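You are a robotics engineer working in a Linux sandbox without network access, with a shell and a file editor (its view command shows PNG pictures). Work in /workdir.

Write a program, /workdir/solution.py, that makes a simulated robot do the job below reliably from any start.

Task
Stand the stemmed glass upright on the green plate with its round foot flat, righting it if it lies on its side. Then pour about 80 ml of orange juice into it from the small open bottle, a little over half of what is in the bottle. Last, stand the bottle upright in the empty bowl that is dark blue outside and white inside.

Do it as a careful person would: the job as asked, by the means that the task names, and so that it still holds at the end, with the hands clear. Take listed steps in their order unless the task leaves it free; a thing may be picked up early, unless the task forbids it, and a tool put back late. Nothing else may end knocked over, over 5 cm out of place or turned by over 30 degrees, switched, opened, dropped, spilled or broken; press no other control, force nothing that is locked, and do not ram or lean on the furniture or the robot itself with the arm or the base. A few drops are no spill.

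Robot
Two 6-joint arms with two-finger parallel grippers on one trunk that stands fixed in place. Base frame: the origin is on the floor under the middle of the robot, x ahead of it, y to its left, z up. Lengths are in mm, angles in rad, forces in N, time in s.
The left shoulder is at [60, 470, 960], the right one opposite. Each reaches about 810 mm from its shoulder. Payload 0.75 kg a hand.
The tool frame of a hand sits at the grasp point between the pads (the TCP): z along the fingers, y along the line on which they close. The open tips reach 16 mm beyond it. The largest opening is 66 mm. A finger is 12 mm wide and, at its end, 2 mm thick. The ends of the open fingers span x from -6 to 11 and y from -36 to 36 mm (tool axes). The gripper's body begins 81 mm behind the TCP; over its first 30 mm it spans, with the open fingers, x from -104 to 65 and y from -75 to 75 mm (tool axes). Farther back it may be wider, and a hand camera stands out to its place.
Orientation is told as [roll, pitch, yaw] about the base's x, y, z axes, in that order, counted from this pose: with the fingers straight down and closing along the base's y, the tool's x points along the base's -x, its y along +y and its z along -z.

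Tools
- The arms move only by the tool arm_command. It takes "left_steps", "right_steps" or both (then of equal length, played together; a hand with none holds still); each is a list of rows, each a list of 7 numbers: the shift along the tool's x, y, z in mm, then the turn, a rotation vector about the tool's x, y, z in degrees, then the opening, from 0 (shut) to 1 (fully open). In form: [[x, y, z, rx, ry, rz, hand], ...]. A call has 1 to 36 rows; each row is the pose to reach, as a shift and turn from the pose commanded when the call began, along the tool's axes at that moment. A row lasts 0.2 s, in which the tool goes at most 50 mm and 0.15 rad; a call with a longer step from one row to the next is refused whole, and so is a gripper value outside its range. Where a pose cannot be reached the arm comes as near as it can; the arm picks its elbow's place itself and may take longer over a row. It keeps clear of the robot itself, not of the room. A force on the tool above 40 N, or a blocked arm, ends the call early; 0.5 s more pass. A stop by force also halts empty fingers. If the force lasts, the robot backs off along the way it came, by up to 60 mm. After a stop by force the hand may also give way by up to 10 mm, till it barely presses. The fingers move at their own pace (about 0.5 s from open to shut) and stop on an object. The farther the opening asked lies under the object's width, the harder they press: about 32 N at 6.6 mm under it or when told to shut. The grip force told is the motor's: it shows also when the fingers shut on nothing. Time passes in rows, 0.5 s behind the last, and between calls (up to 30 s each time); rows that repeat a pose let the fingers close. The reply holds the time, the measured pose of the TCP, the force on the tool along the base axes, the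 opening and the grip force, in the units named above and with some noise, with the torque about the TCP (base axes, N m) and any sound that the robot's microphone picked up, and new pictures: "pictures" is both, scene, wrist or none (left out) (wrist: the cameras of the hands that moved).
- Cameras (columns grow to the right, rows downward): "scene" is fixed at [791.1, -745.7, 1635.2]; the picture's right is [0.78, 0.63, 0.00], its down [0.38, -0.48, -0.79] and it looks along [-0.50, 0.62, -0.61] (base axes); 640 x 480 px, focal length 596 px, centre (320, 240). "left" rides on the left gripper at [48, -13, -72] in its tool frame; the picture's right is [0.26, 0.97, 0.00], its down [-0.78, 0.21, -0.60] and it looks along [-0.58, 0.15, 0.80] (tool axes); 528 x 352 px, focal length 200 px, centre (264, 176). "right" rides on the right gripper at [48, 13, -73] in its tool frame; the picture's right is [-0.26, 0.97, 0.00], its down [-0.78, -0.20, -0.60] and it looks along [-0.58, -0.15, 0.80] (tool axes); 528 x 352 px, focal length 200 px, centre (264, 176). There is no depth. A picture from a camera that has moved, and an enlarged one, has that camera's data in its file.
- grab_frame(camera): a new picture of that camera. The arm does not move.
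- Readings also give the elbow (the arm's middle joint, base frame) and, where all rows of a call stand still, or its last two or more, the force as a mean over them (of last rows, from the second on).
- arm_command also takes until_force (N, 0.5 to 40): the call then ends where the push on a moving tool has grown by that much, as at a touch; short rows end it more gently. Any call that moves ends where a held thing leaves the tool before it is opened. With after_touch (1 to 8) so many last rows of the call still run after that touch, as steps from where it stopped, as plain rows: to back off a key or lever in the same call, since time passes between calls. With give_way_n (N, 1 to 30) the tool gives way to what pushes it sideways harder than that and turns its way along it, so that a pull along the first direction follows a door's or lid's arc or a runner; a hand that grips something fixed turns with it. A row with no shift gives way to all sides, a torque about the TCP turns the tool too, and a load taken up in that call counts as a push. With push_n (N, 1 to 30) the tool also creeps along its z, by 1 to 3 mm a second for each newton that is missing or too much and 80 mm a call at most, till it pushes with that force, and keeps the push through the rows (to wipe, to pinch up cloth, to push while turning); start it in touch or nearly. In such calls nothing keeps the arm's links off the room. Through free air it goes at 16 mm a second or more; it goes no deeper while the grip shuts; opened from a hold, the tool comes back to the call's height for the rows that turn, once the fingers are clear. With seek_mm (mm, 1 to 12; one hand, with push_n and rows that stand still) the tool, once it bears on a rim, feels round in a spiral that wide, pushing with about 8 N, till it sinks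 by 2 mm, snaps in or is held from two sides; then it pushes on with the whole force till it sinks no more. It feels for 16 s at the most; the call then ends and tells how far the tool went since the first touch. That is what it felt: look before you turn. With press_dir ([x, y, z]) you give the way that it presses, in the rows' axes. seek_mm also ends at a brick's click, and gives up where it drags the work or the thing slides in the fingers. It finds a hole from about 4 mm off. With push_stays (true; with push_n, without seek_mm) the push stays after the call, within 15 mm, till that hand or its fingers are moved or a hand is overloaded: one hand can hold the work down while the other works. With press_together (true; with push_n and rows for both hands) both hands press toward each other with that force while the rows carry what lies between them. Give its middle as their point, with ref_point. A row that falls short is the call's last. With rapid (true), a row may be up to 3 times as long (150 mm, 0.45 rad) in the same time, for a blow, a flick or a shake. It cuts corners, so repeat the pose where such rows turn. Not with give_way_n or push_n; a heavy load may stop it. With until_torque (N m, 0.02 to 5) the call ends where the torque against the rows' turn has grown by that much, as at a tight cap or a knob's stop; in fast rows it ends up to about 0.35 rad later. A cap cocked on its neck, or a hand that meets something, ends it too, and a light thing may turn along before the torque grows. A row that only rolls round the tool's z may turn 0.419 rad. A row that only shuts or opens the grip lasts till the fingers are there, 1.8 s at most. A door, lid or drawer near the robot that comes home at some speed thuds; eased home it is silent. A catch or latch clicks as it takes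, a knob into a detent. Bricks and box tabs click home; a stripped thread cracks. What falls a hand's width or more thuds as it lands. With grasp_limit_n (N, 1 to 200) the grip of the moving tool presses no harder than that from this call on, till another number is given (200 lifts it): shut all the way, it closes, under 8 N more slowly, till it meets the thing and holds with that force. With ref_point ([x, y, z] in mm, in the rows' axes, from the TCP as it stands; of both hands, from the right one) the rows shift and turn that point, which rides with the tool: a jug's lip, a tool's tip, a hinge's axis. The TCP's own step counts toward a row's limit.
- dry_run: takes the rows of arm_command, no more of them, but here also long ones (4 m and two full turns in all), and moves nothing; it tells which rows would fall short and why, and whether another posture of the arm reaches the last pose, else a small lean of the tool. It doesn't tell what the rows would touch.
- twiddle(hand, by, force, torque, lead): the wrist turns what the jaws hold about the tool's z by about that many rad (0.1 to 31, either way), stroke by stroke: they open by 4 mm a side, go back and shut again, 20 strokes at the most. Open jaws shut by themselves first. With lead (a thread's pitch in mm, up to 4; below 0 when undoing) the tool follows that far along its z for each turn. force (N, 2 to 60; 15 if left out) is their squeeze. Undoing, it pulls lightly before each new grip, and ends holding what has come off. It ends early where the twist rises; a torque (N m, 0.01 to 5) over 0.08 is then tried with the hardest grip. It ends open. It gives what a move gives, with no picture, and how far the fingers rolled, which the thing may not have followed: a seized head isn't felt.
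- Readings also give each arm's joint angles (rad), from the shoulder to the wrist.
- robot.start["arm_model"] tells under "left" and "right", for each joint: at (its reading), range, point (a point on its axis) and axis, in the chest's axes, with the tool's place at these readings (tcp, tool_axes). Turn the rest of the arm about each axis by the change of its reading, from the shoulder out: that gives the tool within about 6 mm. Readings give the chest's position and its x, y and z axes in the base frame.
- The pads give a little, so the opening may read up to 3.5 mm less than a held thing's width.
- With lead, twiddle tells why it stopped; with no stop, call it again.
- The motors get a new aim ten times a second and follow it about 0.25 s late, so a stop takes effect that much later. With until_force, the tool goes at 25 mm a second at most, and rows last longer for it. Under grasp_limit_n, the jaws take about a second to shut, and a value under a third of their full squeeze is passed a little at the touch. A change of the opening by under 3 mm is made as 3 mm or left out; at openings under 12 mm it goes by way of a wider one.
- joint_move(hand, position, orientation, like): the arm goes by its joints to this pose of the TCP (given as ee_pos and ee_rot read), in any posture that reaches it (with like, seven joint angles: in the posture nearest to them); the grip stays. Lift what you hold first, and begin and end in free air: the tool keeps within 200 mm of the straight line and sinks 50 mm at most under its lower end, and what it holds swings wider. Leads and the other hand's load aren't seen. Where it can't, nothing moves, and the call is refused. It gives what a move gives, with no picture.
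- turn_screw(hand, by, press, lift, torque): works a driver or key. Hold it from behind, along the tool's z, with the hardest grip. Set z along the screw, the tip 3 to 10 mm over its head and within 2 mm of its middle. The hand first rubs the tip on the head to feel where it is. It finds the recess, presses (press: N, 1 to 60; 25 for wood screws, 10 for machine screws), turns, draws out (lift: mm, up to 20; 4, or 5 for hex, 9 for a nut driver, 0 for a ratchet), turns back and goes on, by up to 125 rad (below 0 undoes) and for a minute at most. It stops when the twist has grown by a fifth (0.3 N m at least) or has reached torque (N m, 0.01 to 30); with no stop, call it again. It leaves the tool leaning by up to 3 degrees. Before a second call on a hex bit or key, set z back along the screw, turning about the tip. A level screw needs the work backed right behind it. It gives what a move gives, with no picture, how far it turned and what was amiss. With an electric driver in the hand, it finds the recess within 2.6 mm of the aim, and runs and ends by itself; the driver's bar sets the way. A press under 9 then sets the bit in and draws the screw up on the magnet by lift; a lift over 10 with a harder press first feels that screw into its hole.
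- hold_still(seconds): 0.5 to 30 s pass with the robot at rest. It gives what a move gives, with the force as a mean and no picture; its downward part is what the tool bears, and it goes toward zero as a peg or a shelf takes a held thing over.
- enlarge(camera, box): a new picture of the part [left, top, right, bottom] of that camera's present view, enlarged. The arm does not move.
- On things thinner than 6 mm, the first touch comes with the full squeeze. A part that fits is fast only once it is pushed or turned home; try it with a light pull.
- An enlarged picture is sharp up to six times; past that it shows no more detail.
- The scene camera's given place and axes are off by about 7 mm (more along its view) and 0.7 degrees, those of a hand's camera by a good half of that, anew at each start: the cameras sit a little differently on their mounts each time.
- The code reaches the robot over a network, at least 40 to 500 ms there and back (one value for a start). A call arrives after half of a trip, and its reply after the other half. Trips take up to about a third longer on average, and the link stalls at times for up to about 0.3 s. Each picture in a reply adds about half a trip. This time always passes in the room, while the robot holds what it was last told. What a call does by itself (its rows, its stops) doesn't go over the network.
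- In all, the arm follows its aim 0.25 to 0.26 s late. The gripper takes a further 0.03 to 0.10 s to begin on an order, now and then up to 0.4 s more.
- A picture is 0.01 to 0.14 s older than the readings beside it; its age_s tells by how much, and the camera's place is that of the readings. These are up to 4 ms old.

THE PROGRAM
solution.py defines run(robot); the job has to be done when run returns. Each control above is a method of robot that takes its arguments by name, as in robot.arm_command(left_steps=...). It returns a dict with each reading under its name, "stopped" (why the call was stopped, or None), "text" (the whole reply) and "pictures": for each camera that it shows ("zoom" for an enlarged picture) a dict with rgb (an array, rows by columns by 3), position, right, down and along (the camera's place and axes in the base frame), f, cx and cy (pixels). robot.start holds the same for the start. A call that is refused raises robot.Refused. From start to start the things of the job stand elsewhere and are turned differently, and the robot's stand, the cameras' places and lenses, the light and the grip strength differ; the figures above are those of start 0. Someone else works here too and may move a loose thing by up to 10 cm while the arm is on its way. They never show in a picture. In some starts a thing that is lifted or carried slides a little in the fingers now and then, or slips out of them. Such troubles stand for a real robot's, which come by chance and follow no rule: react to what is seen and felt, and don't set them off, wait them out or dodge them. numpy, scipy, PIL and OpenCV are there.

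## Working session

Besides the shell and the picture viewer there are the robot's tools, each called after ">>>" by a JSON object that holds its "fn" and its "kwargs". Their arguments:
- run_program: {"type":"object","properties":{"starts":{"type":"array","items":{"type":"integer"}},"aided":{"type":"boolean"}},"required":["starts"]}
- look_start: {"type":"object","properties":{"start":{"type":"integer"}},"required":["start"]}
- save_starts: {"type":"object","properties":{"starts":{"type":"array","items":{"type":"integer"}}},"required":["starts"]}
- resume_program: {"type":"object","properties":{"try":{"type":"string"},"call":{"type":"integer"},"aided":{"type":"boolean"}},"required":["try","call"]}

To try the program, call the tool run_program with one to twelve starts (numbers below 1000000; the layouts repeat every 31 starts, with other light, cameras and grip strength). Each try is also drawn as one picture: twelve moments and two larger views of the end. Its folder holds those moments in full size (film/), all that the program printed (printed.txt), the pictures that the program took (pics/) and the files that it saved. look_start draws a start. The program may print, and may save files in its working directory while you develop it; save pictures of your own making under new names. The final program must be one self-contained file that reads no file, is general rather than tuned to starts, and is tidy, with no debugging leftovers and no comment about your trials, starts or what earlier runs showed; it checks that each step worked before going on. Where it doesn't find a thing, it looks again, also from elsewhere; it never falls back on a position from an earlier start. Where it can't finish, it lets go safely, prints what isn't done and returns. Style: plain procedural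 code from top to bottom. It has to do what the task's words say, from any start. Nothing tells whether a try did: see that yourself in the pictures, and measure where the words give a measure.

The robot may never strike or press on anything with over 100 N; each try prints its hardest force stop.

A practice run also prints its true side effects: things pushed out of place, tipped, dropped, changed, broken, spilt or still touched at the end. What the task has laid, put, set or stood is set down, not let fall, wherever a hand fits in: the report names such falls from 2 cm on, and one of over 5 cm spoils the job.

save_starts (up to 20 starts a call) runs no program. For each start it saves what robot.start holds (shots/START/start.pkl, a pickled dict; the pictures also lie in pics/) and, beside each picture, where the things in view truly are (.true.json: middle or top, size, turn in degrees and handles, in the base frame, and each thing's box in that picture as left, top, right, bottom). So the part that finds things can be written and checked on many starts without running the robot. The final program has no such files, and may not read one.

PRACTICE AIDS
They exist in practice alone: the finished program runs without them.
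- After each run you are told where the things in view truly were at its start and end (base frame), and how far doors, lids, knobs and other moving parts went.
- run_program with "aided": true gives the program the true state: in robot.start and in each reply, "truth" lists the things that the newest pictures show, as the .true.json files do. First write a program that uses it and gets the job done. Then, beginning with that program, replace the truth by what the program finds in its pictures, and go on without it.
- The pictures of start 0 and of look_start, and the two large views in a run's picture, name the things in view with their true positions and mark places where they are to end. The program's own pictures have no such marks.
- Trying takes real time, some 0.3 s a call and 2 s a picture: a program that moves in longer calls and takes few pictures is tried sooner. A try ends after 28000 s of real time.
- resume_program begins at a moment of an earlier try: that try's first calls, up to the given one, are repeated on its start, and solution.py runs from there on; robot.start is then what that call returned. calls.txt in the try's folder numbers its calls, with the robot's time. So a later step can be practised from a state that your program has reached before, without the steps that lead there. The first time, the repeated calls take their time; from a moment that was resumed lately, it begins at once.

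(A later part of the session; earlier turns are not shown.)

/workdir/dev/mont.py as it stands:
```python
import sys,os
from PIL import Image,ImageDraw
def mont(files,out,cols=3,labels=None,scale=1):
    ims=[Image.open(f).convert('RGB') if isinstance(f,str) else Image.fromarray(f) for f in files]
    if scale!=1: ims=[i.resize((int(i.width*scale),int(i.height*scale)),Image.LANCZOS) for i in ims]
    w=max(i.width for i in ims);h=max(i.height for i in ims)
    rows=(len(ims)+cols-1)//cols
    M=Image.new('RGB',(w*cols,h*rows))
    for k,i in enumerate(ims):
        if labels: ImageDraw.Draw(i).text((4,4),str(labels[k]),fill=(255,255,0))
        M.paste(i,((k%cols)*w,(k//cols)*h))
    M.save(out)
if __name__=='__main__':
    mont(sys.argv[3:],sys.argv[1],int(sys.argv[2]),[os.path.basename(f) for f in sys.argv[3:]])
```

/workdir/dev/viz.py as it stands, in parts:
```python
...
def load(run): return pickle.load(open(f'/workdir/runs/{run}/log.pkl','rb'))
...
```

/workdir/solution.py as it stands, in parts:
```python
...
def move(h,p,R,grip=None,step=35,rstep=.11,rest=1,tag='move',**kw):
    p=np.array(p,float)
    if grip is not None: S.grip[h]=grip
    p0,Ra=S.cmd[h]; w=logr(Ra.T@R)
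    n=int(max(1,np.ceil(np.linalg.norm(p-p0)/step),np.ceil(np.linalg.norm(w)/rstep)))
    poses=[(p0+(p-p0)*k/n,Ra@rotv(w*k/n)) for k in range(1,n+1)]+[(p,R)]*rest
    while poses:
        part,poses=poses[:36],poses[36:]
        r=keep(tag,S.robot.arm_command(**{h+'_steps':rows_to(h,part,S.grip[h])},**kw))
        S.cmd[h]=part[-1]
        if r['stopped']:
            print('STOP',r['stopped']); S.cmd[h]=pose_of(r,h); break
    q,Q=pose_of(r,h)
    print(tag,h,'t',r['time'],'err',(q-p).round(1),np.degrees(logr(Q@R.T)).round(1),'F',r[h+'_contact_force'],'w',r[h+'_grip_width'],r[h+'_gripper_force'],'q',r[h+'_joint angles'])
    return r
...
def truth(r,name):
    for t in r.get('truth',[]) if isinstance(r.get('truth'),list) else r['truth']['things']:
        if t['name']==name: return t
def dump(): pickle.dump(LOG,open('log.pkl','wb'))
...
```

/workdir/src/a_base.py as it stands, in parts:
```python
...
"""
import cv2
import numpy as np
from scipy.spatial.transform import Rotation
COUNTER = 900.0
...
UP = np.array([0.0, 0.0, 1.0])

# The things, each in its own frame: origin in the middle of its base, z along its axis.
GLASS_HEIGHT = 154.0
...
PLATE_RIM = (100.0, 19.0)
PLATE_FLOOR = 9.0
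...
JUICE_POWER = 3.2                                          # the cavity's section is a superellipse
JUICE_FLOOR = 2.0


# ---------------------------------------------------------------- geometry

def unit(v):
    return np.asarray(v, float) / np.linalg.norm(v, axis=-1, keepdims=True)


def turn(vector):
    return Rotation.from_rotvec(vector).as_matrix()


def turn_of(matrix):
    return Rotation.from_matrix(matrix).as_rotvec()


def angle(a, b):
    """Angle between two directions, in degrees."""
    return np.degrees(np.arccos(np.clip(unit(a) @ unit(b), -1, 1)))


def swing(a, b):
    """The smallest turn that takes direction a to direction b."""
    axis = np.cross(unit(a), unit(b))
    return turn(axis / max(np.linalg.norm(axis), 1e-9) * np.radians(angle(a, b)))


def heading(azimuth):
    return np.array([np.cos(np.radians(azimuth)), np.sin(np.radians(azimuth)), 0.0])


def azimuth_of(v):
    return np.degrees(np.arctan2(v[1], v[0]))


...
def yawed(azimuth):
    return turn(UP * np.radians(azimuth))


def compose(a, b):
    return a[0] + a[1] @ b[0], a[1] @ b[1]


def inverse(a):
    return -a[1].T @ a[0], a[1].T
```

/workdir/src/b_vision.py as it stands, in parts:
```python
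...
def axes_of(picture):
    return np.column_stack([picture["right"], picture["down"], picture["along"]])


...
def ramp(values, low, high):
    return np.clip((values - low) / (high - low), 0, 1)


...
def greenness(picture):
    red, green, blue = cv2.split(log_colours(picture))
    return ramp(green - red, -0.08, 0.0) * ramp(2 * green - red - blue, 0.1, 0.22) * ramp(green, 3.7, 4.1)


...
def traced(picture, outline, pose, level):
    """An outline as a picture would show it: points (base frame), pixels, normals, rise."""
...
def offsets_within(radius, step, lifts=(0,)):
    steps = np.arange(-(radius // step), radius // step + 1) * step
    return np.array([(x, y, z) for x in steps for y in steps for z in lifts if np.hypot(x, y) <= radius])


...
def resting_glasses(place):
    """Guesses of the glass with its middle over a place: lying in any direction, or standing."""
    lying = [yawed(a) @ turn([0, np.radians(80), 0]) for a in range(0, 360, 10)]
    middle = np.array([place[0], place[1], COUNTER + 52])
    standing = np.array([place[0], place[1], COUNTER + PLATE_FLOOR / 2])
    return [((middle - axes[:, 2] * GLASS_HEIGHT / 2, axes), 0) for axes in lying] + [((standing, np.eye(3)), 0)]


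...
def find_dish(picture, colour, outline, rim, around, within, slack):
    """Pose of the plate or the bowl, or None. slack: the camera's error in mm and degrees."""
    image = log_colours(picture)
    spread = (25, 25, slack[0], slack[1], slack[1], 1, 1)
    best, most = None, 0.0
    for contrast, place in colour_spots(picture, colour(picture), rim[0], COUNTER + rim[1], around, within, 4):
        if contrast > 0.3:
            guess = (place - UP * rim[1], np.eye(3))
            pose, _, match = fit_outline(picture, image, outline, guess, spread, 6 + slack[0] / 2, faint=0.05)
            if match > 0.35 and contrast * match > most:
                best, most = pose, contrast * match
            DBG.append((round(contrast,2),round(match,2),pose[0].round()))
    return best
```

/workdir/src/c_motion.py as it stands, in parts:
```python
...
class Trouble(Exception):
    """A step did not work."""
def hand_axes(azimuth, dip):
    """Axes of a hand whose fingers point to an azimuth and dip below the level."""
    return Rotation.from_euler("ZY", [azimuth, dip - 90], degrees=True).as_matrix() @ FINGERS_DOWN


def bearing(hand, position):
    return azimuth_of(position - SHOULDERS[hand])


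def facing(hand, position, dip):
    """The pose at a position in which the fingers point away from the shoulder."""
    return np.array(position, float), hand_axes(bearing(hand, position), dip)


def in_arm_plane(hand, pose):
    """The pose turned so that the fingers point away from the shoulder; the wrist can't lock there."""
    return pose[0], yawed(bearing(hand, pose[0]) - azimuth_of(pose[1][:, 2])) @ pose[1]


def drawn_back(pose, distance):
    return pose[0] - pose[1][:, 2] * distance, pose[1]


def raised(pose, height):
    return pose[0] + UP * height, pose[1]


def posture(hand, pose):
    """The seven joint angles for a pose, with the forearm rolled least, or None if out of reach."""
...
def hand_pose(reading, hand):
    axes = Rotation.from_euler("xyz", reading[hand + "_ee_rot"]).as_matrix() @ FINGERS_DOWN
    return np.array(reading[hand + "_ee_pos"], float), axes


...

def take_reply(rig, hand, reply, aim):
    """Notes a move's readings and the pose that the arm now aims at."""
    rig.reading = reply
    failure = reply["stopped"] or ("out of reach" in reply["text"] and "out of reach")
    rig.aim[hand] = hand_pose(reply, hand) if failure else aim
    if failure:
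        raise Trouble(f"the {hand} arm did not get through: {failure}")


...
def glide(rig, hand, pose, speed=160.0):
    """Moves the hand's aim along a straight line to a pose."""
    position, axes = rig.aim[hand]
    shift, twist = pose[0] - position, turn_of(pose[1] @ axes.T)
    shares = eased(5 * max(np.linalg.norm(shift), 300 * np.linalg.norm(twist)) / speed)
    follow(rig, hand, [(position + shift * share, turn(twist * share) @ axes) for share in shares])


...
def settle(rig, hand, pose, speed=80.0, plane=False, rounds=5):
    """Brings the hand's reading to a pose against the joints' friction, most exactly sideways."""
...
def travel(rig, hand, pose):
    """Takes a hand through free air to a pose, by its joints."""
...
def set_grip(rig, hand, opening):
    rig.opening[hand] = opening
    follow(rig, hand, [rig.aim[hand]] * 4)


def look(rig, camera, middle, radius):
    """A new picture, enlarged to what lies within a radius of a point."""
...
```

```bash
cd /workdir; python - <<'E'
s=open('src/a_base.py').read()
s=s.replace('''import cv2
import numpy as np''','''from types import SimpleNamespace

import cv2
import numpy as np''')
s=s.replace('''# The things, each''','''# The robot.
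HANDS = ("left", "right")
SHOULDERS = {"left": np.array([60.0, 470.0, 960.0]), "right": np.array([60.0, -470.0, 960.0])}
UPPER_ARM = (59.55, 300.0)                                 # the elbow's place: ahead of and above the shoulder
FOREARM = 300.0
HAND_LENGTH = 199.7
FINGERS_DOWN = np.diag([-1.0, 1.0, -1.0])

# The things, each''')
s=s.replace('''JUICE_FLOOR = 2.0
''','''JUICE_FLOOR = 2.0
MOUTH_BORE = 14.0                                          # inner radius

# The grasps: height on the thing, and how far the fingers dip while it is upright.
GLASS_GRIP, GLASS_DIP = 57.0, 18.0
CARRY_GRIP, CARRY_DIP = 80.0, 52.0                         # the left hand on the bottle
POUR_GRIP, POUR_DIP = 36.0, 2.0                            # the right hand on the bottle
HANDOVER = np.array([330.0, 100.0, 1050.0])                # the bottle's base when it changes hands
''')
open('src/a_base.py','w').write(s)
s=open('src/b_vision.py').read()
s=s.replace("            DBG.append((round(contrast,2),round(match,2),pose[0].round()))\n","")
s=s.replace("ramp(green - red, -0.08, 0.0) * ramp(2 * green - red - blue, 0.1, 0.22)","ramp(green - red, -0.12, -0.04) * ramp(2 * green - red - blue, 0.04, 0.14)")
open('src/b_vision.py','w').write(s)
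E
cat > src/d_task.py <<'E'

# ---------------------------------------------------------------- looking

def levelled(picture, dish):
    """The picture with its camera put right, going by a dish that stands level on the counter."""
    righting = swing(dish[1][:, 2], UP)
    place = np.array([dish[0][0], dish[0][1], COUNTER])
    picture = dict(picture, position=place + righting @ (picture["position"] - dish[0]))
    picture["right"], picture["down"], picture["along"] = (righting @ axes_of(picture)).T
    return picture, place


def middle_of(pose, height):
    return pose[0] + pose[1][:, 2] * height / 2


def find_again(picture, outline, pose, within, level=0.0):
    """Pose and level of a thing that is within some mm of a pose, and turned about as that is."""
    step = max(within / 12, 2.0)
    offsets = offsets_within(within, step, np.arange(-within, within + 1, step))
    pose, level, match = search(picture, outline, [(pose, level)], offsets, step, (20, 20, 20, 5, 5, 5, 5))
    return pose, level, match


def watch_from(rig, hand, place):
    """Puts a hand where its camera has a clear view of the plate and what is over it."""
    azimuth = bearing(hand, place)
    travel(rig, hand, facing(hand, place - 250 * heading(azimuth) + UP * 220, 42))


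def see_plate(rig, place):
    """A levelled picture of the plate and what is over it by the left camera, and the plate's place."""
    picture = look(rig, "left", place + UP * 110, 175)
    plate = find_dish(picture, greenness, plate_outline, PLATE_RIM, place, 160, (25, 5))
    if plate is None:
        raise Trouble("the plate is not in sight")
    return levelled(picture, plate)


# ---------------------------------------------------------------- the glass

def glass_grasp(glass):
    axis = glass[1][:, 2]
    return glass[0] + axis * GLASS_GRIP, hand_axes(azimuth_of(axis), angle(axis, UP) + GLASS_DIP)


def pick_glass(rig, glass):
    """Takes the glass by its stem. Gives its pose in the hand."""
    grasp = glass_grasp(glass)
    travel(rig, "right", (grasp[0] + UP * 150 - glass[1][:, 2] * 15, grasp[1]))
    middle = middle_of(glass, GLASS_HEIGHT)
    picture = look(rig, "right", middle, 140)
    glass, _, match = search(picture, glass_outline, resting_glasses(middle), offsets_within(60, 4, (-16, 0, 16)), 4,
                             (20, 20, 20, 5, 5, 5, 1))
    for distance in (70, 25):
        pose = drawn_back(glass_grasp(glass), distance)
        glide(rig, "right", pose)
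        settle(rig, "right", pose, rounds=2)
        glass, _, match = find_again(look(rig, "right", middle_of(glass, GLASS_HEIGHT), 100), glass_outline, glass, 12)
    settle(rig, "right", glass_grasp(glass))
    held = compose(inverse(hand_pose(rig.reading, "right")), glass)
    set_grip(rig, "right", 0.0)
    return held


def righted(hand, thing, place):
    """The hand's pose that stands the thing it holds upright at a place."""
    righting = swing(thing[1][:, 2], UP)
    return place + righting @ (hand[0] - thing[0]), righting @ hand[1]


def place_glass(rig, held, plate):
    glide(rig, "right", raised(rig.aim["right"], 170), 120)
    over = plate + UP * (PLATE_FLOOR + GLASS_GRIP + 70)
    glide(rig, "right", (np.array([*over[:2], rig.aim["right"][0][2]]), rig.aim["right"][1]))
    travel(rig, "right", facing("right", over, GLASS_DIP))
    glass, within = compose(hand_pose(rig.reading, "right"), held), 50
    for gap in (35, 12, 3):
        picture, plate = see_plate(rig, plate)
        glass, _, match = find_again(picture, glass_outline, glass, within)
        before = hand_pose(rig.reading, "right")
        settle(rig, "right", in_arm_plane("right", righted(before, glass, plate + UP * (PLATE_FLOOR + gap))), plane=True)
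        glass, within = compose(hand_pose(rig.reading, "right"), compose(inverse(before), glass)), 15
    for _ in range(5):
        picture, plate = see_plate(rig, plate)
        glass, _, match = find_again(picture, glass_outline, glass, within)
        glide(rig, "right", raised(rig.aim["right"], -3))
    set_grip(rig, "right", 1.0)
    picture, plate = see_plate(rig, plate)
    glass, _, match = find_again(picture, glass_outline, glass, within)
    rig.glass_for_right = hand_pose(rig.reading, "right")[0]
    glide(rig, "right", in_arm_plane("right", drawn_back(rig.aim["right"], 110)), 100)
    picture, plate = see_plate(rig, plate)
    glass, _, match = find_again(picture, glass_outline, glass, within)
    return plate


def run(robot):
    rig = SimpleNamespace(robot=robot, reading=robot.start, aim={}, opening={}, mount={})
    for hand in HANDS:
        rig.aim[hand], rig.opening[hand] = hand_pose(robot.start, hand), 1.0
        camera = robot.start["pictures"][hand]
        rig.mount[hand] = compose(inverse(rig.aim[hand]), (camera["position"], axes_of(camera)))
    glass, plate, bowl, bottle = survey(rig)
    watch_from(rig, "left", plate)
    plate = see_plate(rig, plate)[1]
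    held = pick_glass(rig, glass)
    place_glass(rig, held, plate)
E
cat > dev/tail.py <<'E'

# ======================================================= DEV TAIL
import pickle, time, traceback, sys
np.set_printoptions(precision=1, suppress=True, linewidth=220)
_D = SimpleNamespace(log=[], out=None, n=0, truth={}, depth=0, t=0.0, rig=None)
def note(*a):
    print(*a, file=_D.out); _D.out.flush()
def _caller(skip=('follow','take_reply','look','call','wrapped','glide','travel','<lambda>','<listcomp>')):
    f = sys._getframe(1); names=[]
    while f and f.f_code.co_name != 'run':
        if f.f_code.co_name not in skip and not f.f_code.co_name.startswith('_'): names.append(f.f_code.co_name)
        f = f.f_back
    return '<'.join(names[:2])
class _Proxy:
    def __init__(s, robot):
        s._r = robot; s.start = robot.start; s.Refused = robot.Refused; s.calls=0
        _D.log.append(('start', {}, robot.start)); s._truth(robot.start)
    def _truth(s, r):
        for t in r.get('truth') or []: _D.truth[t['name']] = t
    def __getattr__(s, name):
        def call(**kw):
            try: r = getattr(s._r, name)(**kw)
            except s._r.Refused as e:
                note('REFUSED', name, e); raise
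            s.calls += 1
            _D.log.append((_caller(), dict(kw, _name=name), r)); s._truth(r)
            _D.t = r.get('time', _D.t)
            return r
        return call
_take_reply = take_reply
def take_reply(rig, hand, reply, aim):
    _D.rig = rig
    p, R = hand_pose(reply, hand)
    note('#%d %.1f %s %s at' % (rig.robot.calls, reply['time'], _caller(), hand[0]), p, 'err', p - aim[0], np.degrees(turn_of(R @ aim[1].T)), 'F', np.array(reply[hand + '_contact_force']).round(),
         'w', reply[hand + '_grip_width'], reply[hand + '_gripper_force'], 'q4,5 %.2f %.2f' % tuple(reply[hand + '_joint angles'][4:6]), reply['stopped'] or '',
         ' | '.join(l for l in reply['text'].split('\n') if not l.startswith(('left_', 'right_', 'time', 'chest')) and 'joints allow' not in l))
    _take_reply(rig, hand, reply, aim)
def _draw(c, items, text):
    im = c['rgb'].copy()
    for (o, pose, lev), col in zip(items, [(0, 255, 255), (255, 0, 255)]):
        for u in traced(c, o, pose, lev)[1]: cv2.circle(im, (int(round(u[0] * 8)), int(round(u[1] * 8))), 7, col, -1, cv2.LINE_AA, 3)
    _D.n += 1
    cv2.putText(im, '%d %s' % (_D.n, text), (5, im.shape[0] - 8), 0, .5, (255, 255, 0), 1, cv2.LINE_AA)
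    cv2.imwrite('v%03d.jpg' % _D.n, im[..., ::-1], [1, 88])
def _say(tag, picture, outline, pose, level, match, t0, args):
    z = pose[1][:, 2]
    _draw(picture, [(outline, pose, level)], '%s %s %.2f' % (_caller(), outline.__name__[:-8], match))
    note('   v%d %s %s %s' % (_D.n, _caller(), tag, outline.__name__[:-8]), pose[0], 'tilt %.1f az %.0f yaw %.1f level %.1f match %.2f (%.1fs)' % (angle(z, UP), azimuth_of(z), azimuth_of(pose[1][:, 0]) % 90, level, match, time.process_time() - t0))
    _D.log.append(('fit', dict(v=_D.n, tag=tag, who=_caller(), outline=outline.__name__, picture=picture, args=args), dict(pose=pose, level=level, match=match)))
_search, _fit_outline, _find_dish = search, fit_outline, find_dish
def search(picture, outline, *a, **k):
    t0 = time.process_time(); _D.depth += 1
    try: r = _search(picture, outline, *a, **k)
    finally: _D.depth -= 1
    if not _D.depth: _say('search', picture, outline, *r, t0, (a[0], len(a[1])))
    return r
def fit_outline(picture, image, outline, *a, **k):
    t0 = time.process_time(); r = _fit_outline(picture, image, outline, *a, **k)
    if not _D.depth: _say('fit', picture, outline, *r, t0, a)
    return r
def find_dish(picture, colour, outline, *a, **k):
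    t0 = time.process_time(); _D.depth += 1
    try: r = _find_dish(picture, colour, outline, *a, **k)
    finally: _D.depth -= 1
    if r is None:
        _draw(picture, [], 'no dish'); note('   v%d %s no dish' % (_D.n, _caller()))
        _D.log.append(('fit', dict(v=_D.n, tag='dish', who=_caller(), outline=outline.__name__, picture=picture, args=a), None))
    else: _say('dish', picture, outline, r, 0, 0, t0, a)
    return r
_run = run
def run(robot):
    _D.out = open('dbg.txt', 'w')
    try: _run(_Proxy(robot))
    except Exception:
        note(traceback.format_exc()); print(traceback.format_exc().strip().split('\n')[-1])
    pickle.dump(_D.log, open('log.pkl', 'wb'))
    _D.out.close()
E
cat > dev/aid.py <<'E'

def survey(rig):
    T=_D.truth
    for c in ('left','right'): pass
    g=np.array(T['coupe glass']['centre']) if 'coupe glass' in T else np.array([480,-370,950.])
    ax=yawed(90)@turn([0,np.radians(80),0])
    flat=lambda n: np.array([*T[n]['centre'][:2],COUNTER])
    return (g-ax[:,2]*77,ax),flat('side plate'),flat('cereal bowl'),(flat('juice bottle'),yawed(T['juice bottle']['yaw']))
E
cat > build.sh <<'E'
#!/bin/bash
# usage: build.sh [extra dev files...]
cd /workdir; cat src/*.py "$@" > solution.py; python -c "import ast;ast.parse(open('solution.py').read())"; wc -l solution.py
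E
chmod +x build.sh; ./build.sh dev/tail.py dev/aid.py
cat > dev/t.py <<'E'
import sys; sys.path.insert(0,'/workdir'); sys.path.insert(0,'/workdir/dev')
from solution import *
import pickle
L=pickle.load(open('/workdir/runs/006_start0/log.pkl','rb'))
for t,r in L:
    if 'left_ee_pos' in r:
        for h in HANDS: print(h,np.abs(posture(h,hand_pose(r,h))-r[h+'_joint angles']).max().round(3))
E
python dev/t.py
```

```text
708 solution.py
left 0.003
right 0.002
left 0.002
right 0.002
left 0.004
right 0.001
left 0.004
right 0.002
left 0.001
right 0.002
```

>>> {"fn": "run_program", "kwargs": {"starts": [0,3], "aided": true}}

```text
start 0: the program ran to its end; ended at 17 s after 12 calls; force stops 0; side effects: coupe is still touched; picture: runs/009_start0/film.png
truly, at the start (base frame, mm): coupe glass middle [467.0, -332.0, 948.0], turned -160.0 degrees; side plate middle [456.0, -103.0, 910.0], turned 75.0 degrees; juice bottle middle [449.0, 324.0, 964.0], turned 115.0 degrees; cereal bowl middle [493.0, 145.0, 934.0], turned -136.0 degrees; lid middle [480.0, -480.0, 1007.0], turned -90.0 degrees; tea tin middle [480.0, -480.0, 956.0], turned -90.0 degrees; bottle cap middle [570.0, 290.0, 908.0], turned -90.0 degrees
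truly, at the end (base frame, mm): coupe glass middle [465.0, -212.0, 1112.0], turned -160.0 degrees; side plate middle [456.0, -103.0, 910.0], turned 75.0 degrees; juice bottle middle [449.0, 324.0, 964.0], turned 115.0 degrees; cereal bowl middle [493.0, 145.0, 934.0], turned -136.0 degrees; lid middle [480.0, -480.0, 1007.0], turned -90.0 degrees; tea tin middle [480.0, -480.0, 956.0], turned -90.0 degrees; sponge middle [725.0, -357.0, 914.0]; bottle cap middle [570.0, 290.0, 908.0], turned -90.0 degrees; cut glass carafe middle [844.0, -226.0, 994.0], turned -82.0 degrees
<run_path>.Trouble: the right arm did not get through: out of reach

start 3: the program ran to its end; ended at 19 s after 14 calls; force stops 0; side effects: coupe is still touched; picture: runs/009_start3/film.png
truly, at the start (base frame, mm): coupe glass middle [522.0, -370.0, 952.0], turned -138.0 degrees; side plate middle [551.0, -269.0, 910.0], turned -167.0 degrees; juice bottle middle [531.0, 203.0, 964.0], turned 96.0 degrees; cereal bowl middle [556.0, -11.0, 934.0], turned 72.0 degrees; lid middle [530.0, -530.0, 1007.0], turned -90.0 degrees; tea tin middle [530.0, -530.0, 956.0], turned -90.0 degrees
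truly, at the end (base frame, mm): coupe glass middle [534.0, -341.0, 1114.0], turned -164.0 degrees; side plate middle [551.0, -269.0, 910.0], turned -167.0 degrees; juice bottle middle [531.0, 203.0, 964.0], turned 96.0 degrees; cereal bowl middle [556.0, -11.0, 934.0], turned 72.0 degrees; lid middle [530.0, -530.0, 1007.0], turned -90.0 degrees; tea tin middle [530.0, -530.0, 956.0], turned -90.0 degrees; sponge middle [775.0, -401.0, 914.0]; cut glass carafe middle [894.0, -270.0, 994.0], turned -82.0 degrees; bottle cap middle [620.0, 240.0, 908.0], turned -90.0 degrees; spray rocker middle [847.0, -34.0, 1151.0], turned to 0.0 degrees (shut 12.0, open 0.0); dish brush middle [860.0, -516.0, 917.0], turned -2.0 degrees; pause button middle [856.0, -40.0, 1177.0], slid to -0.0 (shut 3.0, open 0.0); spray head middle [863.0, -46.0, 1139.0], slid to -0.0 (shut 0.0, open 150.0)
truly, parts that move: spray rocker turns from 12 (shut) to 0 (open) degrees: 0 at the start, 0 to 0 on the way, 0 at the end; pause button slides from 3 (shut) to 0 (open) mm: -0 at the start, -0 to -0 on the way, -0 at the end; spray head slides from 0 (shut) to 150 (open) mm: -0 at the start, -0 to -0 on the way, -0 at the end
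<run_path>.Trouble: the right arm did not get through: out of reach
```

```bash
cd /workdir; for d in $(ls -d runs/* | tail -2); do echo $d; cat $d/dbg.txt | cut -c1-260; done
```

```text
runs/009_start0
#1 2.1 watch_from l at [ 314.4  104.5 1119.7] err [ 0.5  1.8 -0.3] [0.4 0.3 0.2] F [ 2. -1.  8.] w 65.9 0.0 q4,5 -0.00 0.71  
   v1 find_dish<see_plate dish plate [ 457.6 -100.2  891.4] tilt 1.0 az -108 yaw 90.0 level 0.0 match 0.00 (0.0s)
#3 4.1 pick_glass r at [ 465.  -368.1 1087.7] err [-2.  -1.6 -4.2] [-0.1  1.2 -0.6] F [-16.  -5.  -6.] w 65.9 0.0 q4,5 -0.13 1.80  
   v2 search<pick_glass search glass [ 473.  -404.3  941. ] tilt 85.5 az 93 yaw 88.5 level 0.0 match 0.56 (0.6s)
#5 6.6 pick_glass r at [ 468.7 -332.1 1012.8] err [-0.2 -0.8 -0.8] [-0.1  0.4 -0.1] F [ 2. -0.  6.] w 65.9 0.1 q4,5 -0.22 1.59  
   v3 search<find_again search glass [ 472.7 -402.6  940.7] tilt 85.0 az 94 yaw 89.2 level 0.0 match 0.58 (0.1s)
#7 8.3 pick_glass r at [ 468.7 -339.7  969.4] err [-0.1  0.6 -0.7] [-0.3  0.3  0. ] F [2. 1. 5.] w 65.9 0.1 q4,5 -0.22 1.45  
   v4 search<find_again search glass [ 471.9 -402.4  940.2] tilt 84.8 az 94 yaw 82.1 level 0.0 match 0.49 (0.1s)
#9 9.9 settle<pick_glass r at [ 467.1 -345.1  944.4] err [-1.1  1.3 -1.6] [-0.4  0.4  0.2] F [2. 2. 5.] w 65.9 0.0 q4,5 -0.22 1.36  
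#10 11.8 set_grip<pick_glass r at [ 466.8 -345.6  943.1] err [-1.4  0.8 -2.9] [-0.3  0.4  0.2] F [4. 2. 7.] w 5.4 32.0 q4,5 -0.22 1.35  
#11 14.9 place_glass r at [ 467.6 -345.1 1109. ] err [-0.6  1.3 -7. ] [-0.2  0.8  0.2] F [-19.  -8. -15.] w 5.4 32.3 q4,5 -0.22 1.91  
#12 17.1 place_glass r at [ 465.4 -223.8 1107.7] err [   7.8 -123.6   -8.3] [-0.3  0.4  0.3] F [-19. -16. -16.] w 5.4 32.2 q4,5 -0.23 2.19  right hand out of reach, approached as far as the arm can: row 7 (row 7: joint 5 at its end (1 is at the shoulder); shor
Traceback (most recent call last):
  File "solution.py", line 696, in run
    try: _run(_Proxy(robot))
         ~~~~^^^^^^^^^^^^^^^
  File "solution.py", line 623, in run
    place_glass(rig, held, plate)
    ~~~~~~~~~~~^^^^^^^^^^^^^^^^^^
  File "solution.py", line 590, in place_glass
    glide(rig, "right", (np.array([*over[:2], rig.aim["right"][0][2]]), rig.aim["right"][1]))
    ~~~~~^^^^^^^^^^^^^^^^^^^^^^^^^^^^^^^^^^^^^^^^^^^^^^^^^^^^^^^^^^^^^^^^^^^^^^^^^^^^^^^^^^^^
  File "solution.py", line 467, in glide
    follow(rig, hand, [(position + shift * share, turn(twist * share) @ axes) for share in shares])
    ~~~~~~^^^^^^^^^^^^^^^^^^^^^^^^^^^^^^^^^^^^^^^^^^^^^^^^^^^^^^^^^^^^^^^^^^^^^^^^^^^^^^^^^^^^^^^^^
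  File "solution.py", line 453, in follow
    take_reply(rig, hand, rig.robot.arm_command(**{hand + "_steps": rows}), part[-1])
    ~~~~~~~~~~^^^^^^^^^^^^^^^^^^^^^^^^^^^^^^^^^^^^^^^^^^^^^^^^^^^^^^^^^^^^^^^^^^^^^^^
  File "solution.py", line 660, in take_reply
    _take_reply(rig, hand, reply, aim)
    ~~~~~~~~~~~^^^^^^^^^^^^^^^^^^^^^^^
  File "solution.py", line 444, in take_reply
    raise Trouble(f"the {hand} arm did not get through: {failure}")
<run_path>.Trouble: the right arm did not get through: out of reach

runs/009_start3
#1 1.9 watch_from l at [ 412.8  -58.3 1107.4] err [  0.1   2.5 -12.6] [1.3 0.9 0.3] F [-14.  20.  -8.] w 65.9 0.1 q4,5 0.00 0.93  
   v1 find_dish<see_plate dish plate [ 555.3 -283.3  916.3] tilt 3.4 az 150 yaw 0.0 level 0.0 match 0.00 (0.0s)
#3 3.9 pick_glass r at [ 520.3 -405.5 1090. ] err [-1.7 -1.  -5.9] [-0.2  1.1 -0.4] F [-22.  -5. -12.] w 65.9 0.1 q4,5 -0.14 1.90  
   v2 search<pick_glass search glass [ 523.2 -442.3  940.2] tilt 81.4 az 92 yaw 0.0 level 0.0 match 0.57 (0.6s)
#5 6.5 pick_glass r at [ 523.1 -376.5 1007. ] err [  1.7  -2.  -10.8] [-0.2  1.7 -0.2] F [15.  4.  6.] w 65.9 0.0 q4,5 -0.15 1.64  
#6 7.7 settle<pick_glass r at [ 521.6 -373.3 1008.8] err [  1.9  -0.7 -19.8] [-0.5  2.5 -0.2] F [20.  5.  4.] w 65.9 0.1 q4,5 -0.16 1.62  
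#7 8.7 settle<pick_glass r at [ 520.5 -373.7 1012.8] err [  1.    0.1 -24.8] [-0.9  3.1 -0.3] F [ 1.  0. -9.] w 65.9 0.0 q4,5 -0.16 1.63  
   v3 search<find_again search glass [ 523.9 -443.3  939.6] tilt 81.4 az 91 yaw 89.1 level 0.0 match 0.50 (0.1s)
#9 10.6 pick_glass r at [ 521.8 -380.1  972. ] err [-1.2  2.8 -0.8] [-0.2  0.6  0.3] F [-1.  1.  4.] w 65.9 0.0 q4,5 -0.16 1.50  
   v4 search<find_again search glass [ 524.1 -443.1  938.9] tilt 81.1 az 91 yaw 88.2 level 0.0 match 0.48 (0.1s)
#11 12.4 settle<pick_glass r at [ 522.3 -388.1  947.1] err [-2.   1.5 -1.5] [-0.2  0.5  0. ] F [4. 2. 6.] w 65.9 0.0 q4,5 -0.16 1.40  
#12 14.6 set_grip<pick_glass r at [ 522.1 -388.2  945.3] err [-2.2  1.4 -3.3] [-0.2  0.5  0.1] F [5. 2. 7.] w 5.8 24.5 q4,5 -0.16 1.40  
#13 17.8 place_glass r at [ 523.2 -389.  1111. ] err [-1.1  0.6 -7.6] [-0.2  0.9  0. ] F [-26.  -7. -17.] w 5.8 25.1 q4,5 -0.17 2.01  
#14 19.0 place_glass r at [ 534.  -359.8 1110.9] err [-21.3 -76.5  -7.7] [-0.2  0.6  0.2] F [-12.  -4.  -6.] w 5.8 24.7 q4,5 -0.18 2.16  right hand out of reach, approached as far as the arm can: row 3 (row 3: joint 5 at its end (1 is at the shoulder); short b
Traceback (most recent call last):
  File "solution.py", line 696, in run
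    try: _run(_Proxy(robot))
         ~~~~^^^^^^^^^^^^^^^
  File "solution.py", line 623, in run
    place_glass(rig, held, plate)
    ~~~~~~~~~~~^^^^^^^^^^^^^^^^^^
  File "solution.py", line 590, in place_glass
    glide(rig, "right", (np.array([*over[:2], rig.aim["right"][0][2]]), rig.aim["right"][1]))
    ~~~~~^^^^^^^^^^^^^^^^^^^^^^^^^^^^^^^^^^^^^^^^^^^^^^^^^^^^^^^^^^^^^^^^^^^^^^^^^^^^^^^^^^^^
  File "solution.py", line 467, in glide
    follow(rig, hand, [(position + shift * share, turn(twist * share) @ axes) for share in shares])
    ~~~~~~^^^^^^^^^^^^^^^^^^^^^^^^^^^^^^^^^^^^^^^^^^^^^^^^^^^^^^^^^^^^^^^^^^^^^^^^^^^^^^^^^^^^^^^^^
  File "solution.py", line 453, in follow
    take_reply(rig, hand, rig.robot.arm_command(**{hand + "_steps": rows}), part[-1])
    ~~~~~~~~~~^^^^^^^^^^^^^^^^^^^^^^^^^^^^^^^^^^^^^^^^^^^^^^^^^^^^^^^^^^^^^^^^^^^^^^^
  File "solution.py", line 660, in take_reply
    _take_reply(rig, hand, reply, aim)
    ~~~~~~~~~~~^^^^^^^^^^^^^^^^^^^^^^^
  File "solution.py", line 444, in take_reply
    raise Trouble(f"the {hand} arm did not get through: {failure}")
<run_path>.Trouble: the right arm did not get through: out of reach
```

```bash
cd /workdir; python - <<'E'
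s=open('src/d_task.py').read()
s=s.replace('''    glide(rig, "right", raised(rig.aim["right"], 170), 120)
    over = plate + UP * (PLATE_FLOOR + GLASS_GRIP + 70)
    glide(rig, "right", (np.array([*over[:2], rig.aim["right"][0][2]]), rig.aim["right"][1]))
''','''    glide(rig, "right", raised(rig.aim["right"], 140), 120)
    over = plate + UP * (PLATE_FLOOR + GLASS_GRIP + 70)
    glide(rig, "right", facing("right", over + UP * 40, 70))
''')
open('src/d_task.py','w').write(s)
E
./build.sh dev/tail.py dev/aid.py
cat > dev/vm.py <<'E'
"vm.py run_dir first last [cols] [scale]: montage of overlays"
import sys,glob; sys.path.insert(0,'/workdir/dev')
from mont import mont
d=sys.argv[1]; d=sorted(glob.glob('/workdir/runs/*'))[int(d)] if d.startswith('-') else glob.glob(f'/workdir/runs/{d}')[0]
sel=sys.argv[2]
ids=list(range(int(sel.split('-')[0]),int(sel.split('-')[1])+1)) if '-' in sel else list(map(int,sel.split(',')))
import os
fs=[f for f in (f'{d}/v{i:03d}.jpg' for i in ids) if os.path.exists(f)]
mont(fs,'/workdir/dev/v.png',int(sys.argv[3]) if len(sys.argv)>3 else 3,None,float(sys.argv[4]) if len(sys.argv)>4 else 1)
E
```

```text
708 solution.py
```

>>> {"fn": "run_program", "kwargs": {"starts": [0,3], "aided": true}}

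```text
start 0: the program ran to its end; ended at 43 s after 37 calls; force stops 0; side effects: none; picture: runs/010_start0/film.png
truly, at the start (base frame, mm): coupe glass middle [467.0, -332.0, 948.0], turned -160.0 degrees; side plate middle [456.0, -103.0, 910.0], turned 75.0 degrees; juice bottle middle [449.0, 324.0, 964.0], turned 115.0 degrees; cereal bowl middle [493.0, 145.0, 934.0], turned -136.0 degrees; lid middle [480.0, -480.0, 1007.0], turned -90.0 degrees; tea tin middle [480.0, -480.0, 956.0], turned -90.0 degrees; bottle cap middle [570.0, 290.0, 908.0], turned -90.0 degrees
truly, at the end (base frame, mm): coupe glass middle [457.0, -103.0, 983.0], turned -155.0 degrees; side plate middle [456.0, -103.0, 910.0], turned 75.0 degrees; juice bottle middle [449.0, 324.0, 964.0], turned 115.0 degrees; cereal bowl middle [493.0, 145.0, 934.0], turned -136.0 degrees; tea tin middle [480.0, -480.0, 956.0], turned -90.0 degrees; lid middle [480.0, -480.0, 1007.0], turned -90.0 degrees; bottle cap middle [570.0, 290.0, 908.0], turned -90.0 degrees; sponge middle [725.0, -357.0, 914.0]
truly, parts that move: spray head slides from 0 (shut) to 150 (open) mm: -0 at the start, -0 to -0 on the way, -0 at the end

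start 3: the program ran to its end; ended at 45 s after 37 calls; force stops 0; side effects: none; picture: runs/010_start3/film.png
truly, at the start (base frame, mm): coupe glass middle [522.0, -370.0, 952.0], turned -138.0 degrees; side plate middle [551.0, -269.0, 910.0], turned -167.0 degrees; juice bottle middle [531.0, 203.0, 964.0], turned 96.0 degrees; cereal bowl middle [556.0, -11.0, 934.0], turned 72.0 degrees; lid middle [530.0, -530.0, 1007.0], turned -90.0 degrees; tea tin middle [530.0, -530.0, 956.0], turned -90.0 degrees
truly, at the end (base frame, mm): coupe glass middle [553.0, -268.0, 983.0], turned -167.0 degrees; side plate middle [551.0, -269.0, 910.0], turned -167.0 degrees; juice bottle middle [531.0, 203.0, 964.0], turned 96.0 degrees; cereal bowl middle [556.0, -11.0, 934.0], turned 72.0 degrees; lid middle [530.0, -530.0, 1007.0], turned -90.0 degrees; tea tin middle [530.0, -530.0, 956.0], turned -90.0 degrees; sponge middle [775.0, -401.0, 914.0]; bottle cap middle [620.0, 240.0, 908.0], turned -90.0 degrees; spray rocker middle [847.0, -34.0, 1151.0], turned to 0.0 degrees (shut 12.0, open 0.0); cut glass carafe middle [894.0, -270.0, 994.0], turned -82.0 degrees; pause button middle [856.0, -40.0, 1177.0], slid to -0.0 (shut 3.0, open 0.0); spray head middle [863.0, -46.0, 1139.0], slid to -0.0 (shut 0.0, open 150.0)
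truly, parts that move: spray rocker turns from 12 (shut) to 0 (open) degrees: 0 at the start, 0 to 0 on the way, 0 at the end; pause button slides from 3 (shut) to 0 (open) mm: -0 at the start, -0 to -0 on the way, -0 at the end; spray head slides from 0 (shut) to 150 (open) mm: -0 at the start, -0 to -0 on the way, -0 at the end
```

```bash
cd /workdir; for d in $(ls -d runs/* | tail -2); do echo $d; cat $d/dbg.txt | tail -n +11| grep -v 'dish plate' | cut -c1-200; done; python dev/vm.py -1 2,3,4,6,8,10,18,22,24
```

```text
runs/010_start0
#11 14.7 place_glass r at [ 469.4 -344.6 1069.2] err [  1.3   1.9 -17. ] [-0.5  2.   0.2] F [ -6.  -2. -10.] w 5.8 32.1 q4,5 -0.21 1.79  
#12 18.7 place_glass r at [ 457.7 -101.9 1066.5] err [ 0.1 -1.7 -9.5] [-0.9  1.  -0.1] F [-6. -5. -1.] w 5.8 31.8 q4,5 0.00 1.42  
#13 21.3 place_glass r at [ 458.5  -98.  1009.1] err [  0.9   2.2 -26.9] [-2.5  2.4  0.2] F [11. 13. -4.] w 5.8 32.1 q4,5 -0.01 -0.20  
   v6 search<find_again search glass [ 462.5 -107.9  944.4] tilt 5.2 az 20 yaw 42.2 level 0.0 match 0.54 (0.2s)
#15 23.1 settle<place_glass r at [ 448.4  -94.2 1012. ] err [  1.4   0.1 -23.2] [-2.   2.2 -0.1] F [11. 10. -5.] w 5.8 31.9 q4,5 0.01 -0.36  
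#16 24.1 settle<place_glass r at [ 447.4  -92.8 1012.2] err [  0.8  -0.6 -19.4] [-1.6  1.7 -0.1] F [ 3.  3. -3.] w 5.8 32.4 q4,5 -0.00 -0.36  
#17 25.2 settle<place_glass r at [ 447.2  -92.6 1012.3] err [  0.1  -1.2 -15.4] [-1.3  1.1 -0.2] F [ 1. -1. -2.] w 5.8 31.9 q4,5 0.01 -0.36  
#18 26.2 settle<place_glass r at [ 446.8  -92.9 1010.1] err [ -1.1  -2.  -13.7] [-1.2  1.2 -0.2] F [-7. -7. -4.] w 5.8 31.8 q4,5 0.01 -0.35  
   v8 search<find_again search glass [455.1 -99.4 946. ] tilt 0.8 az 62 yaw 43.9 level 0.0 match 0.48 (0.1s)
#20 27.9 settle<place_glass r at [448.9 -91.7 993.6] err [-1.   0.5 -5.2] [-0.8  0.9  0.3] F [0. 2. 6.] w 5.8 31.8 q4,5 -0.01 -0.43  
#21 28.9 settle<place_glass r at [448.5 -94.  985.7] err [-1.3  0.7 -4.6] [-0.5  0.6  0.1] F [2. 2. 6.] w 5.8 32.1 q4,5 0.00 -0.46  
   v10 search<find_again search glass [456.2 -97.  922.2] tilt 0.8 az -148 yaw 43.9 level 0.0 match 0.52 (0.1s)
#23 30.4 settle<place_glass r at [450.8 -96.5 975.7] err [-1.1  0.6 -4.4] [-0.8  0.5  0.1] F [1. 2. 6.] w 5.8 32.2 q4,5 0.00 -0.46  
   v12 search<find_again search glass [ 458.7 -101.8  910.3] tilt 0.9 az -43 yaw 43.4 level 0.0 match 0.54 (0.1s)
#25 31.8 place_glass r at [451.5 -96.4 972.2] err [-0.4  0.7 -4.9] [-0.8  0.6  0.2] F [2. 1. 6.] w 5.8 32.3 q4,5 0.00 -0.47  
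   v14 search<find_again search glass [ 458.8 -101.8  907. ] tilt 1.1 az -50 yaw 43.4 level 0.0 match 0.50 (0.1s)
#27 33.1 place_glass r at [451.2 -96.7 970.4] err [-0.7  0.4 -3.7] [-0.7  0.3  0.2] F [2. 2. 7.] w 5.8 31.8 q4,5 0.00 -0.49  
   v16 search<find_again search glass [ 458.8 -101.1  906.4] tilt 0.3 az -88 yaw 43.4 level 0.0 match 0.50 (0.1s)
#29 34.4 place_glass r at [451.5 -96.4 970.2] err [-0.4  0.7 -0.9] [-0.6  0.   0.2] F [-1.  0.  8.] w 5.8 31.7 q4,5 0.00 -0.50  
   v18 search<find_again search glass [ 459.  -100.5  906.3] tilt 0.4 az -104 yaw 43.4 level 0.0 match 0.49 (0.1s)
#31 35.7 place_glass r at [451.7 -96.2 970. ] err [-0.2  0.9  1.9] [-0.3 -0.3  0.2] F [ 2. -0. 10.] w 5.8 32.1 q4,5 -0.00 -0.51  
   v20 search<find_again search glass [ 460.3 -102.8  905.1] tilt 0.3 az -109 yaw 43.4 level 0.0 match 0.45 (0.1s)
#33 37.0 place_glass r at [452.1 -95.7 969.9] err [0.2 1.4 4.8] [-0.  -0.6  0.2] F [-1.  0. 11.] w 5.8 32.1 q4,5 0.00 -0.52  
#34 39.7 set_grip<place_glass r at [452.  -95.7 970. ] err [0.1 1.4 4.9] [-0.1 -0.7  0.3] F [1. 2. 1.] w 65.8 0.1 q4,5 0.00 -0.52  
   v22 search<find_again search glass [ 461.6 -103.4  904.6] tilt 0.2 az -109 yaw 43.3 level 0.0 match 0.50 (0.1s)
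#36 42.6 place_glass r at [ 375.4 -169.   982.4] err [  0.3   1.2 -12.1] [-1.2  1.1  0.1] F [10. 10. -9.] w 65.8 0.1 q4,5 0.00 -0.53  
   v24 search<find_again search glass [ 463.8 -106.2  902.2] tilt 1.6 az -2 yaw 43.4 level 0.0 match 0.44 (0.1s)
runs/010_start3
#11 12.6 settle<pick_glass r at [ 522.6 -388.3  947.7] err [-2.   1.1 -0.4] [-0.1  0.4 -0.1] F [3. 1. 7.] w 65.9 0.0 q4,5 -0.16 1.40  
#12 14.8 set_grip<pick_glass r at [ 522.4 -388.5  945.6] err [-2.2  0.9 -2.5] [-0.   0.4  0. ] F [-4. -1.  3.] w 5.8 24.5 q4,5 -0.15 1.40  
#13 17.6 place_glass r at [ 523.2 -388.8 1079.8] err [-1.4  0.6 -8.3] [-0.   0.9 -0.2] F [-22.  -6. -13.] w 5.8 25.1 q4,5 -0.16 1.86  
#14 22.5 place_glass r at [ 559.3 -283.  1048.8] err [  4.    0.2 -27.2] [-1.2  3.2  0. ] F [22.  8.  4.] w 5.8 25.0 q4,5 0.00 1.39  
#15 25.1 place_glass r at [ 557.9 -283.5 1010.3] err [  2.6  -0.3 -25.7] [-1.   2.7 -0. ] F [17.  5. -4.] w 5.8 25.2 q4,5 0.00 -0.23  
   v6 search<find_again search glass [ 560.2 -304.6  948.4] tilt 1.0 az 16 yaw 20.4 level 0.0 match 0.45 (0.2s)
#17 27.1 settle<place_glass r at [ 546.  -254.7 1013.5] err [  0.1  -1.1 -18.2] [-0.9  2.1 -0.4] F [ 8.  2. -1.] w 5.8 25.0 q4,5 0.02 -0.27  
#18 28.1 settle<place_glass r at [ 545.5 -252.6 1014.4] err [-2.8  0.1 -9.8] [-0.7  1.4  0.3] F [-9. -3.  1.] w 5.8 25.0 q4,5 -0.01 -0.27  
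#19 29.1 settle<place_glass r at [ 547.9 -253.6 1008.9] err [-3.4  0.4 -6.9] [-0.4  0.8  0.3] F [-5. -2.  3.] w 5.8 24.8 q4,5 0.00 -0.28  
   v8 search<find_again search glass [ 547.5 -264.   952.7] tilt 3.2 az -44 yaw 23.8 level 0.0 match 0.56 (0.1s)
#21 31.3 settle<place_glass r at [ 555.7 -271.6  977. ] err [-1.1 -0.2 -6.6] [-0.2  0.7 -0.1] F [-2. -1.  3.] w 5.8 24.8 q4,5 0.00 -0.43  
   v10 search<find_again search glass [ 557.1 -282.   921.4] tilt 0.6 az -177 yaw 22.4 level 0.0 match 0.48 (0.1s)
#23 32.6 settle<place_glass r at [ 554.8 -272.5  969.2] err [-0.5 -0.1 -5.1] [-0.1  0.7 -0.2] F [2. 2. 5.] w 5.8 25.5 q4,5 0.01 -0.44  
   v12 search<find_again search glass [ 555.3 -283.2  912. ] tilt 0.8 az 102 yaw 22.1 level 0.0 match 0.47 (0.1s)
#25 34.0 place_glass r at [ 554.5 -272.5  966.2] err [-0.8 -0.1 -5.1] [-0.1  0.8 -0.2] F [ 3. -1.  7.] w 5.8 25.3 q4,5 0.01 -0.45  
   v14 search<find_again search glass [ 556.6 -282.8  921. ] tilt 3.9 az 76 yaw 22.1 level 0.0 match 0.48 (0.1s)
#27 35.3 place_glass r at [ 554.6 -272.5  964.3] err [-0.7 -0.1 -4. ] [-0.1  0.8 -0.2] F [-2. -1.  6.] w 5.8 24.9 q4,5 0.01 -0.46  
   v16 search<find_again search glass [ 556.8 -282.7  921.2] tilt 4.6 az 80 yaw 22.1 level 0.0 match 0.47 (0.1s)
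#29 36.7 place_glass r at [ 555.5 -272.1  963.8] err [ 0.2  0.3 -1.5] [ 0.3  0.3 -0.2] F [-3.  0.  7.] w 5.8 25.1 q4,5 0.00 -0.47  
   v18 search<find_again search glass [ 566.5 -302.7  923.7] tilt 4.2 az 84 yaw 22.2 level 0.0 match 0.35 (0.1s)
#31 38.0 place_glass r at [ 556.  -272.   963.5] err [0.7 0.4 1.2] [ 0.3  0.  -0. ] F [-1.  0.  9.] w 5.8 25.2 q4,5 -0.00 -0.48  
   v20 search<find_again search glass [ 569.3 -307.2  920.4] tilt 4.0 az 31 yaw 22.2 level 0.0 match 0.38 (0.1s)
#33 39.4 place_glass r at [ 556.4 -271.7  963.8] err [1.1 0.7 4.5] [ 0.4 -0.4  0.1] F [-0.  1. 12.] w 5.8 25.2 q4,5 -0.01 -0.49  
#34 42.0 set_grip<place_glass r at [ 556.4 -271.7  963. ] err [1.1 0.7 3.7] [ 0.5 -0.2  0.1] F [-2.  0. -2.] w 65.9 0.0 q4,5 -0.01 -0.49  
   v22 search<find_again search glass [ 560.4 -306.2  935.4] tilt 1.8 az 25 yaw 22.2 level 0.0 match 0.40 (0.1s)
#36 44.9 place_glass r at [ 459.3 -311.4  980. ] err [  1.4  -0.1 -12.5] [-0.5  1.6  0. ] F [13.  4. -8.] w 65.9 0.1 q4,5 -0.01 -0.47  
   v24 search<find_again search glass [ 569.8 -302.6  935. ] tilt 2.5 az 42 yaw 22.3 level 0.0 match 0.36 (0.1s)
```

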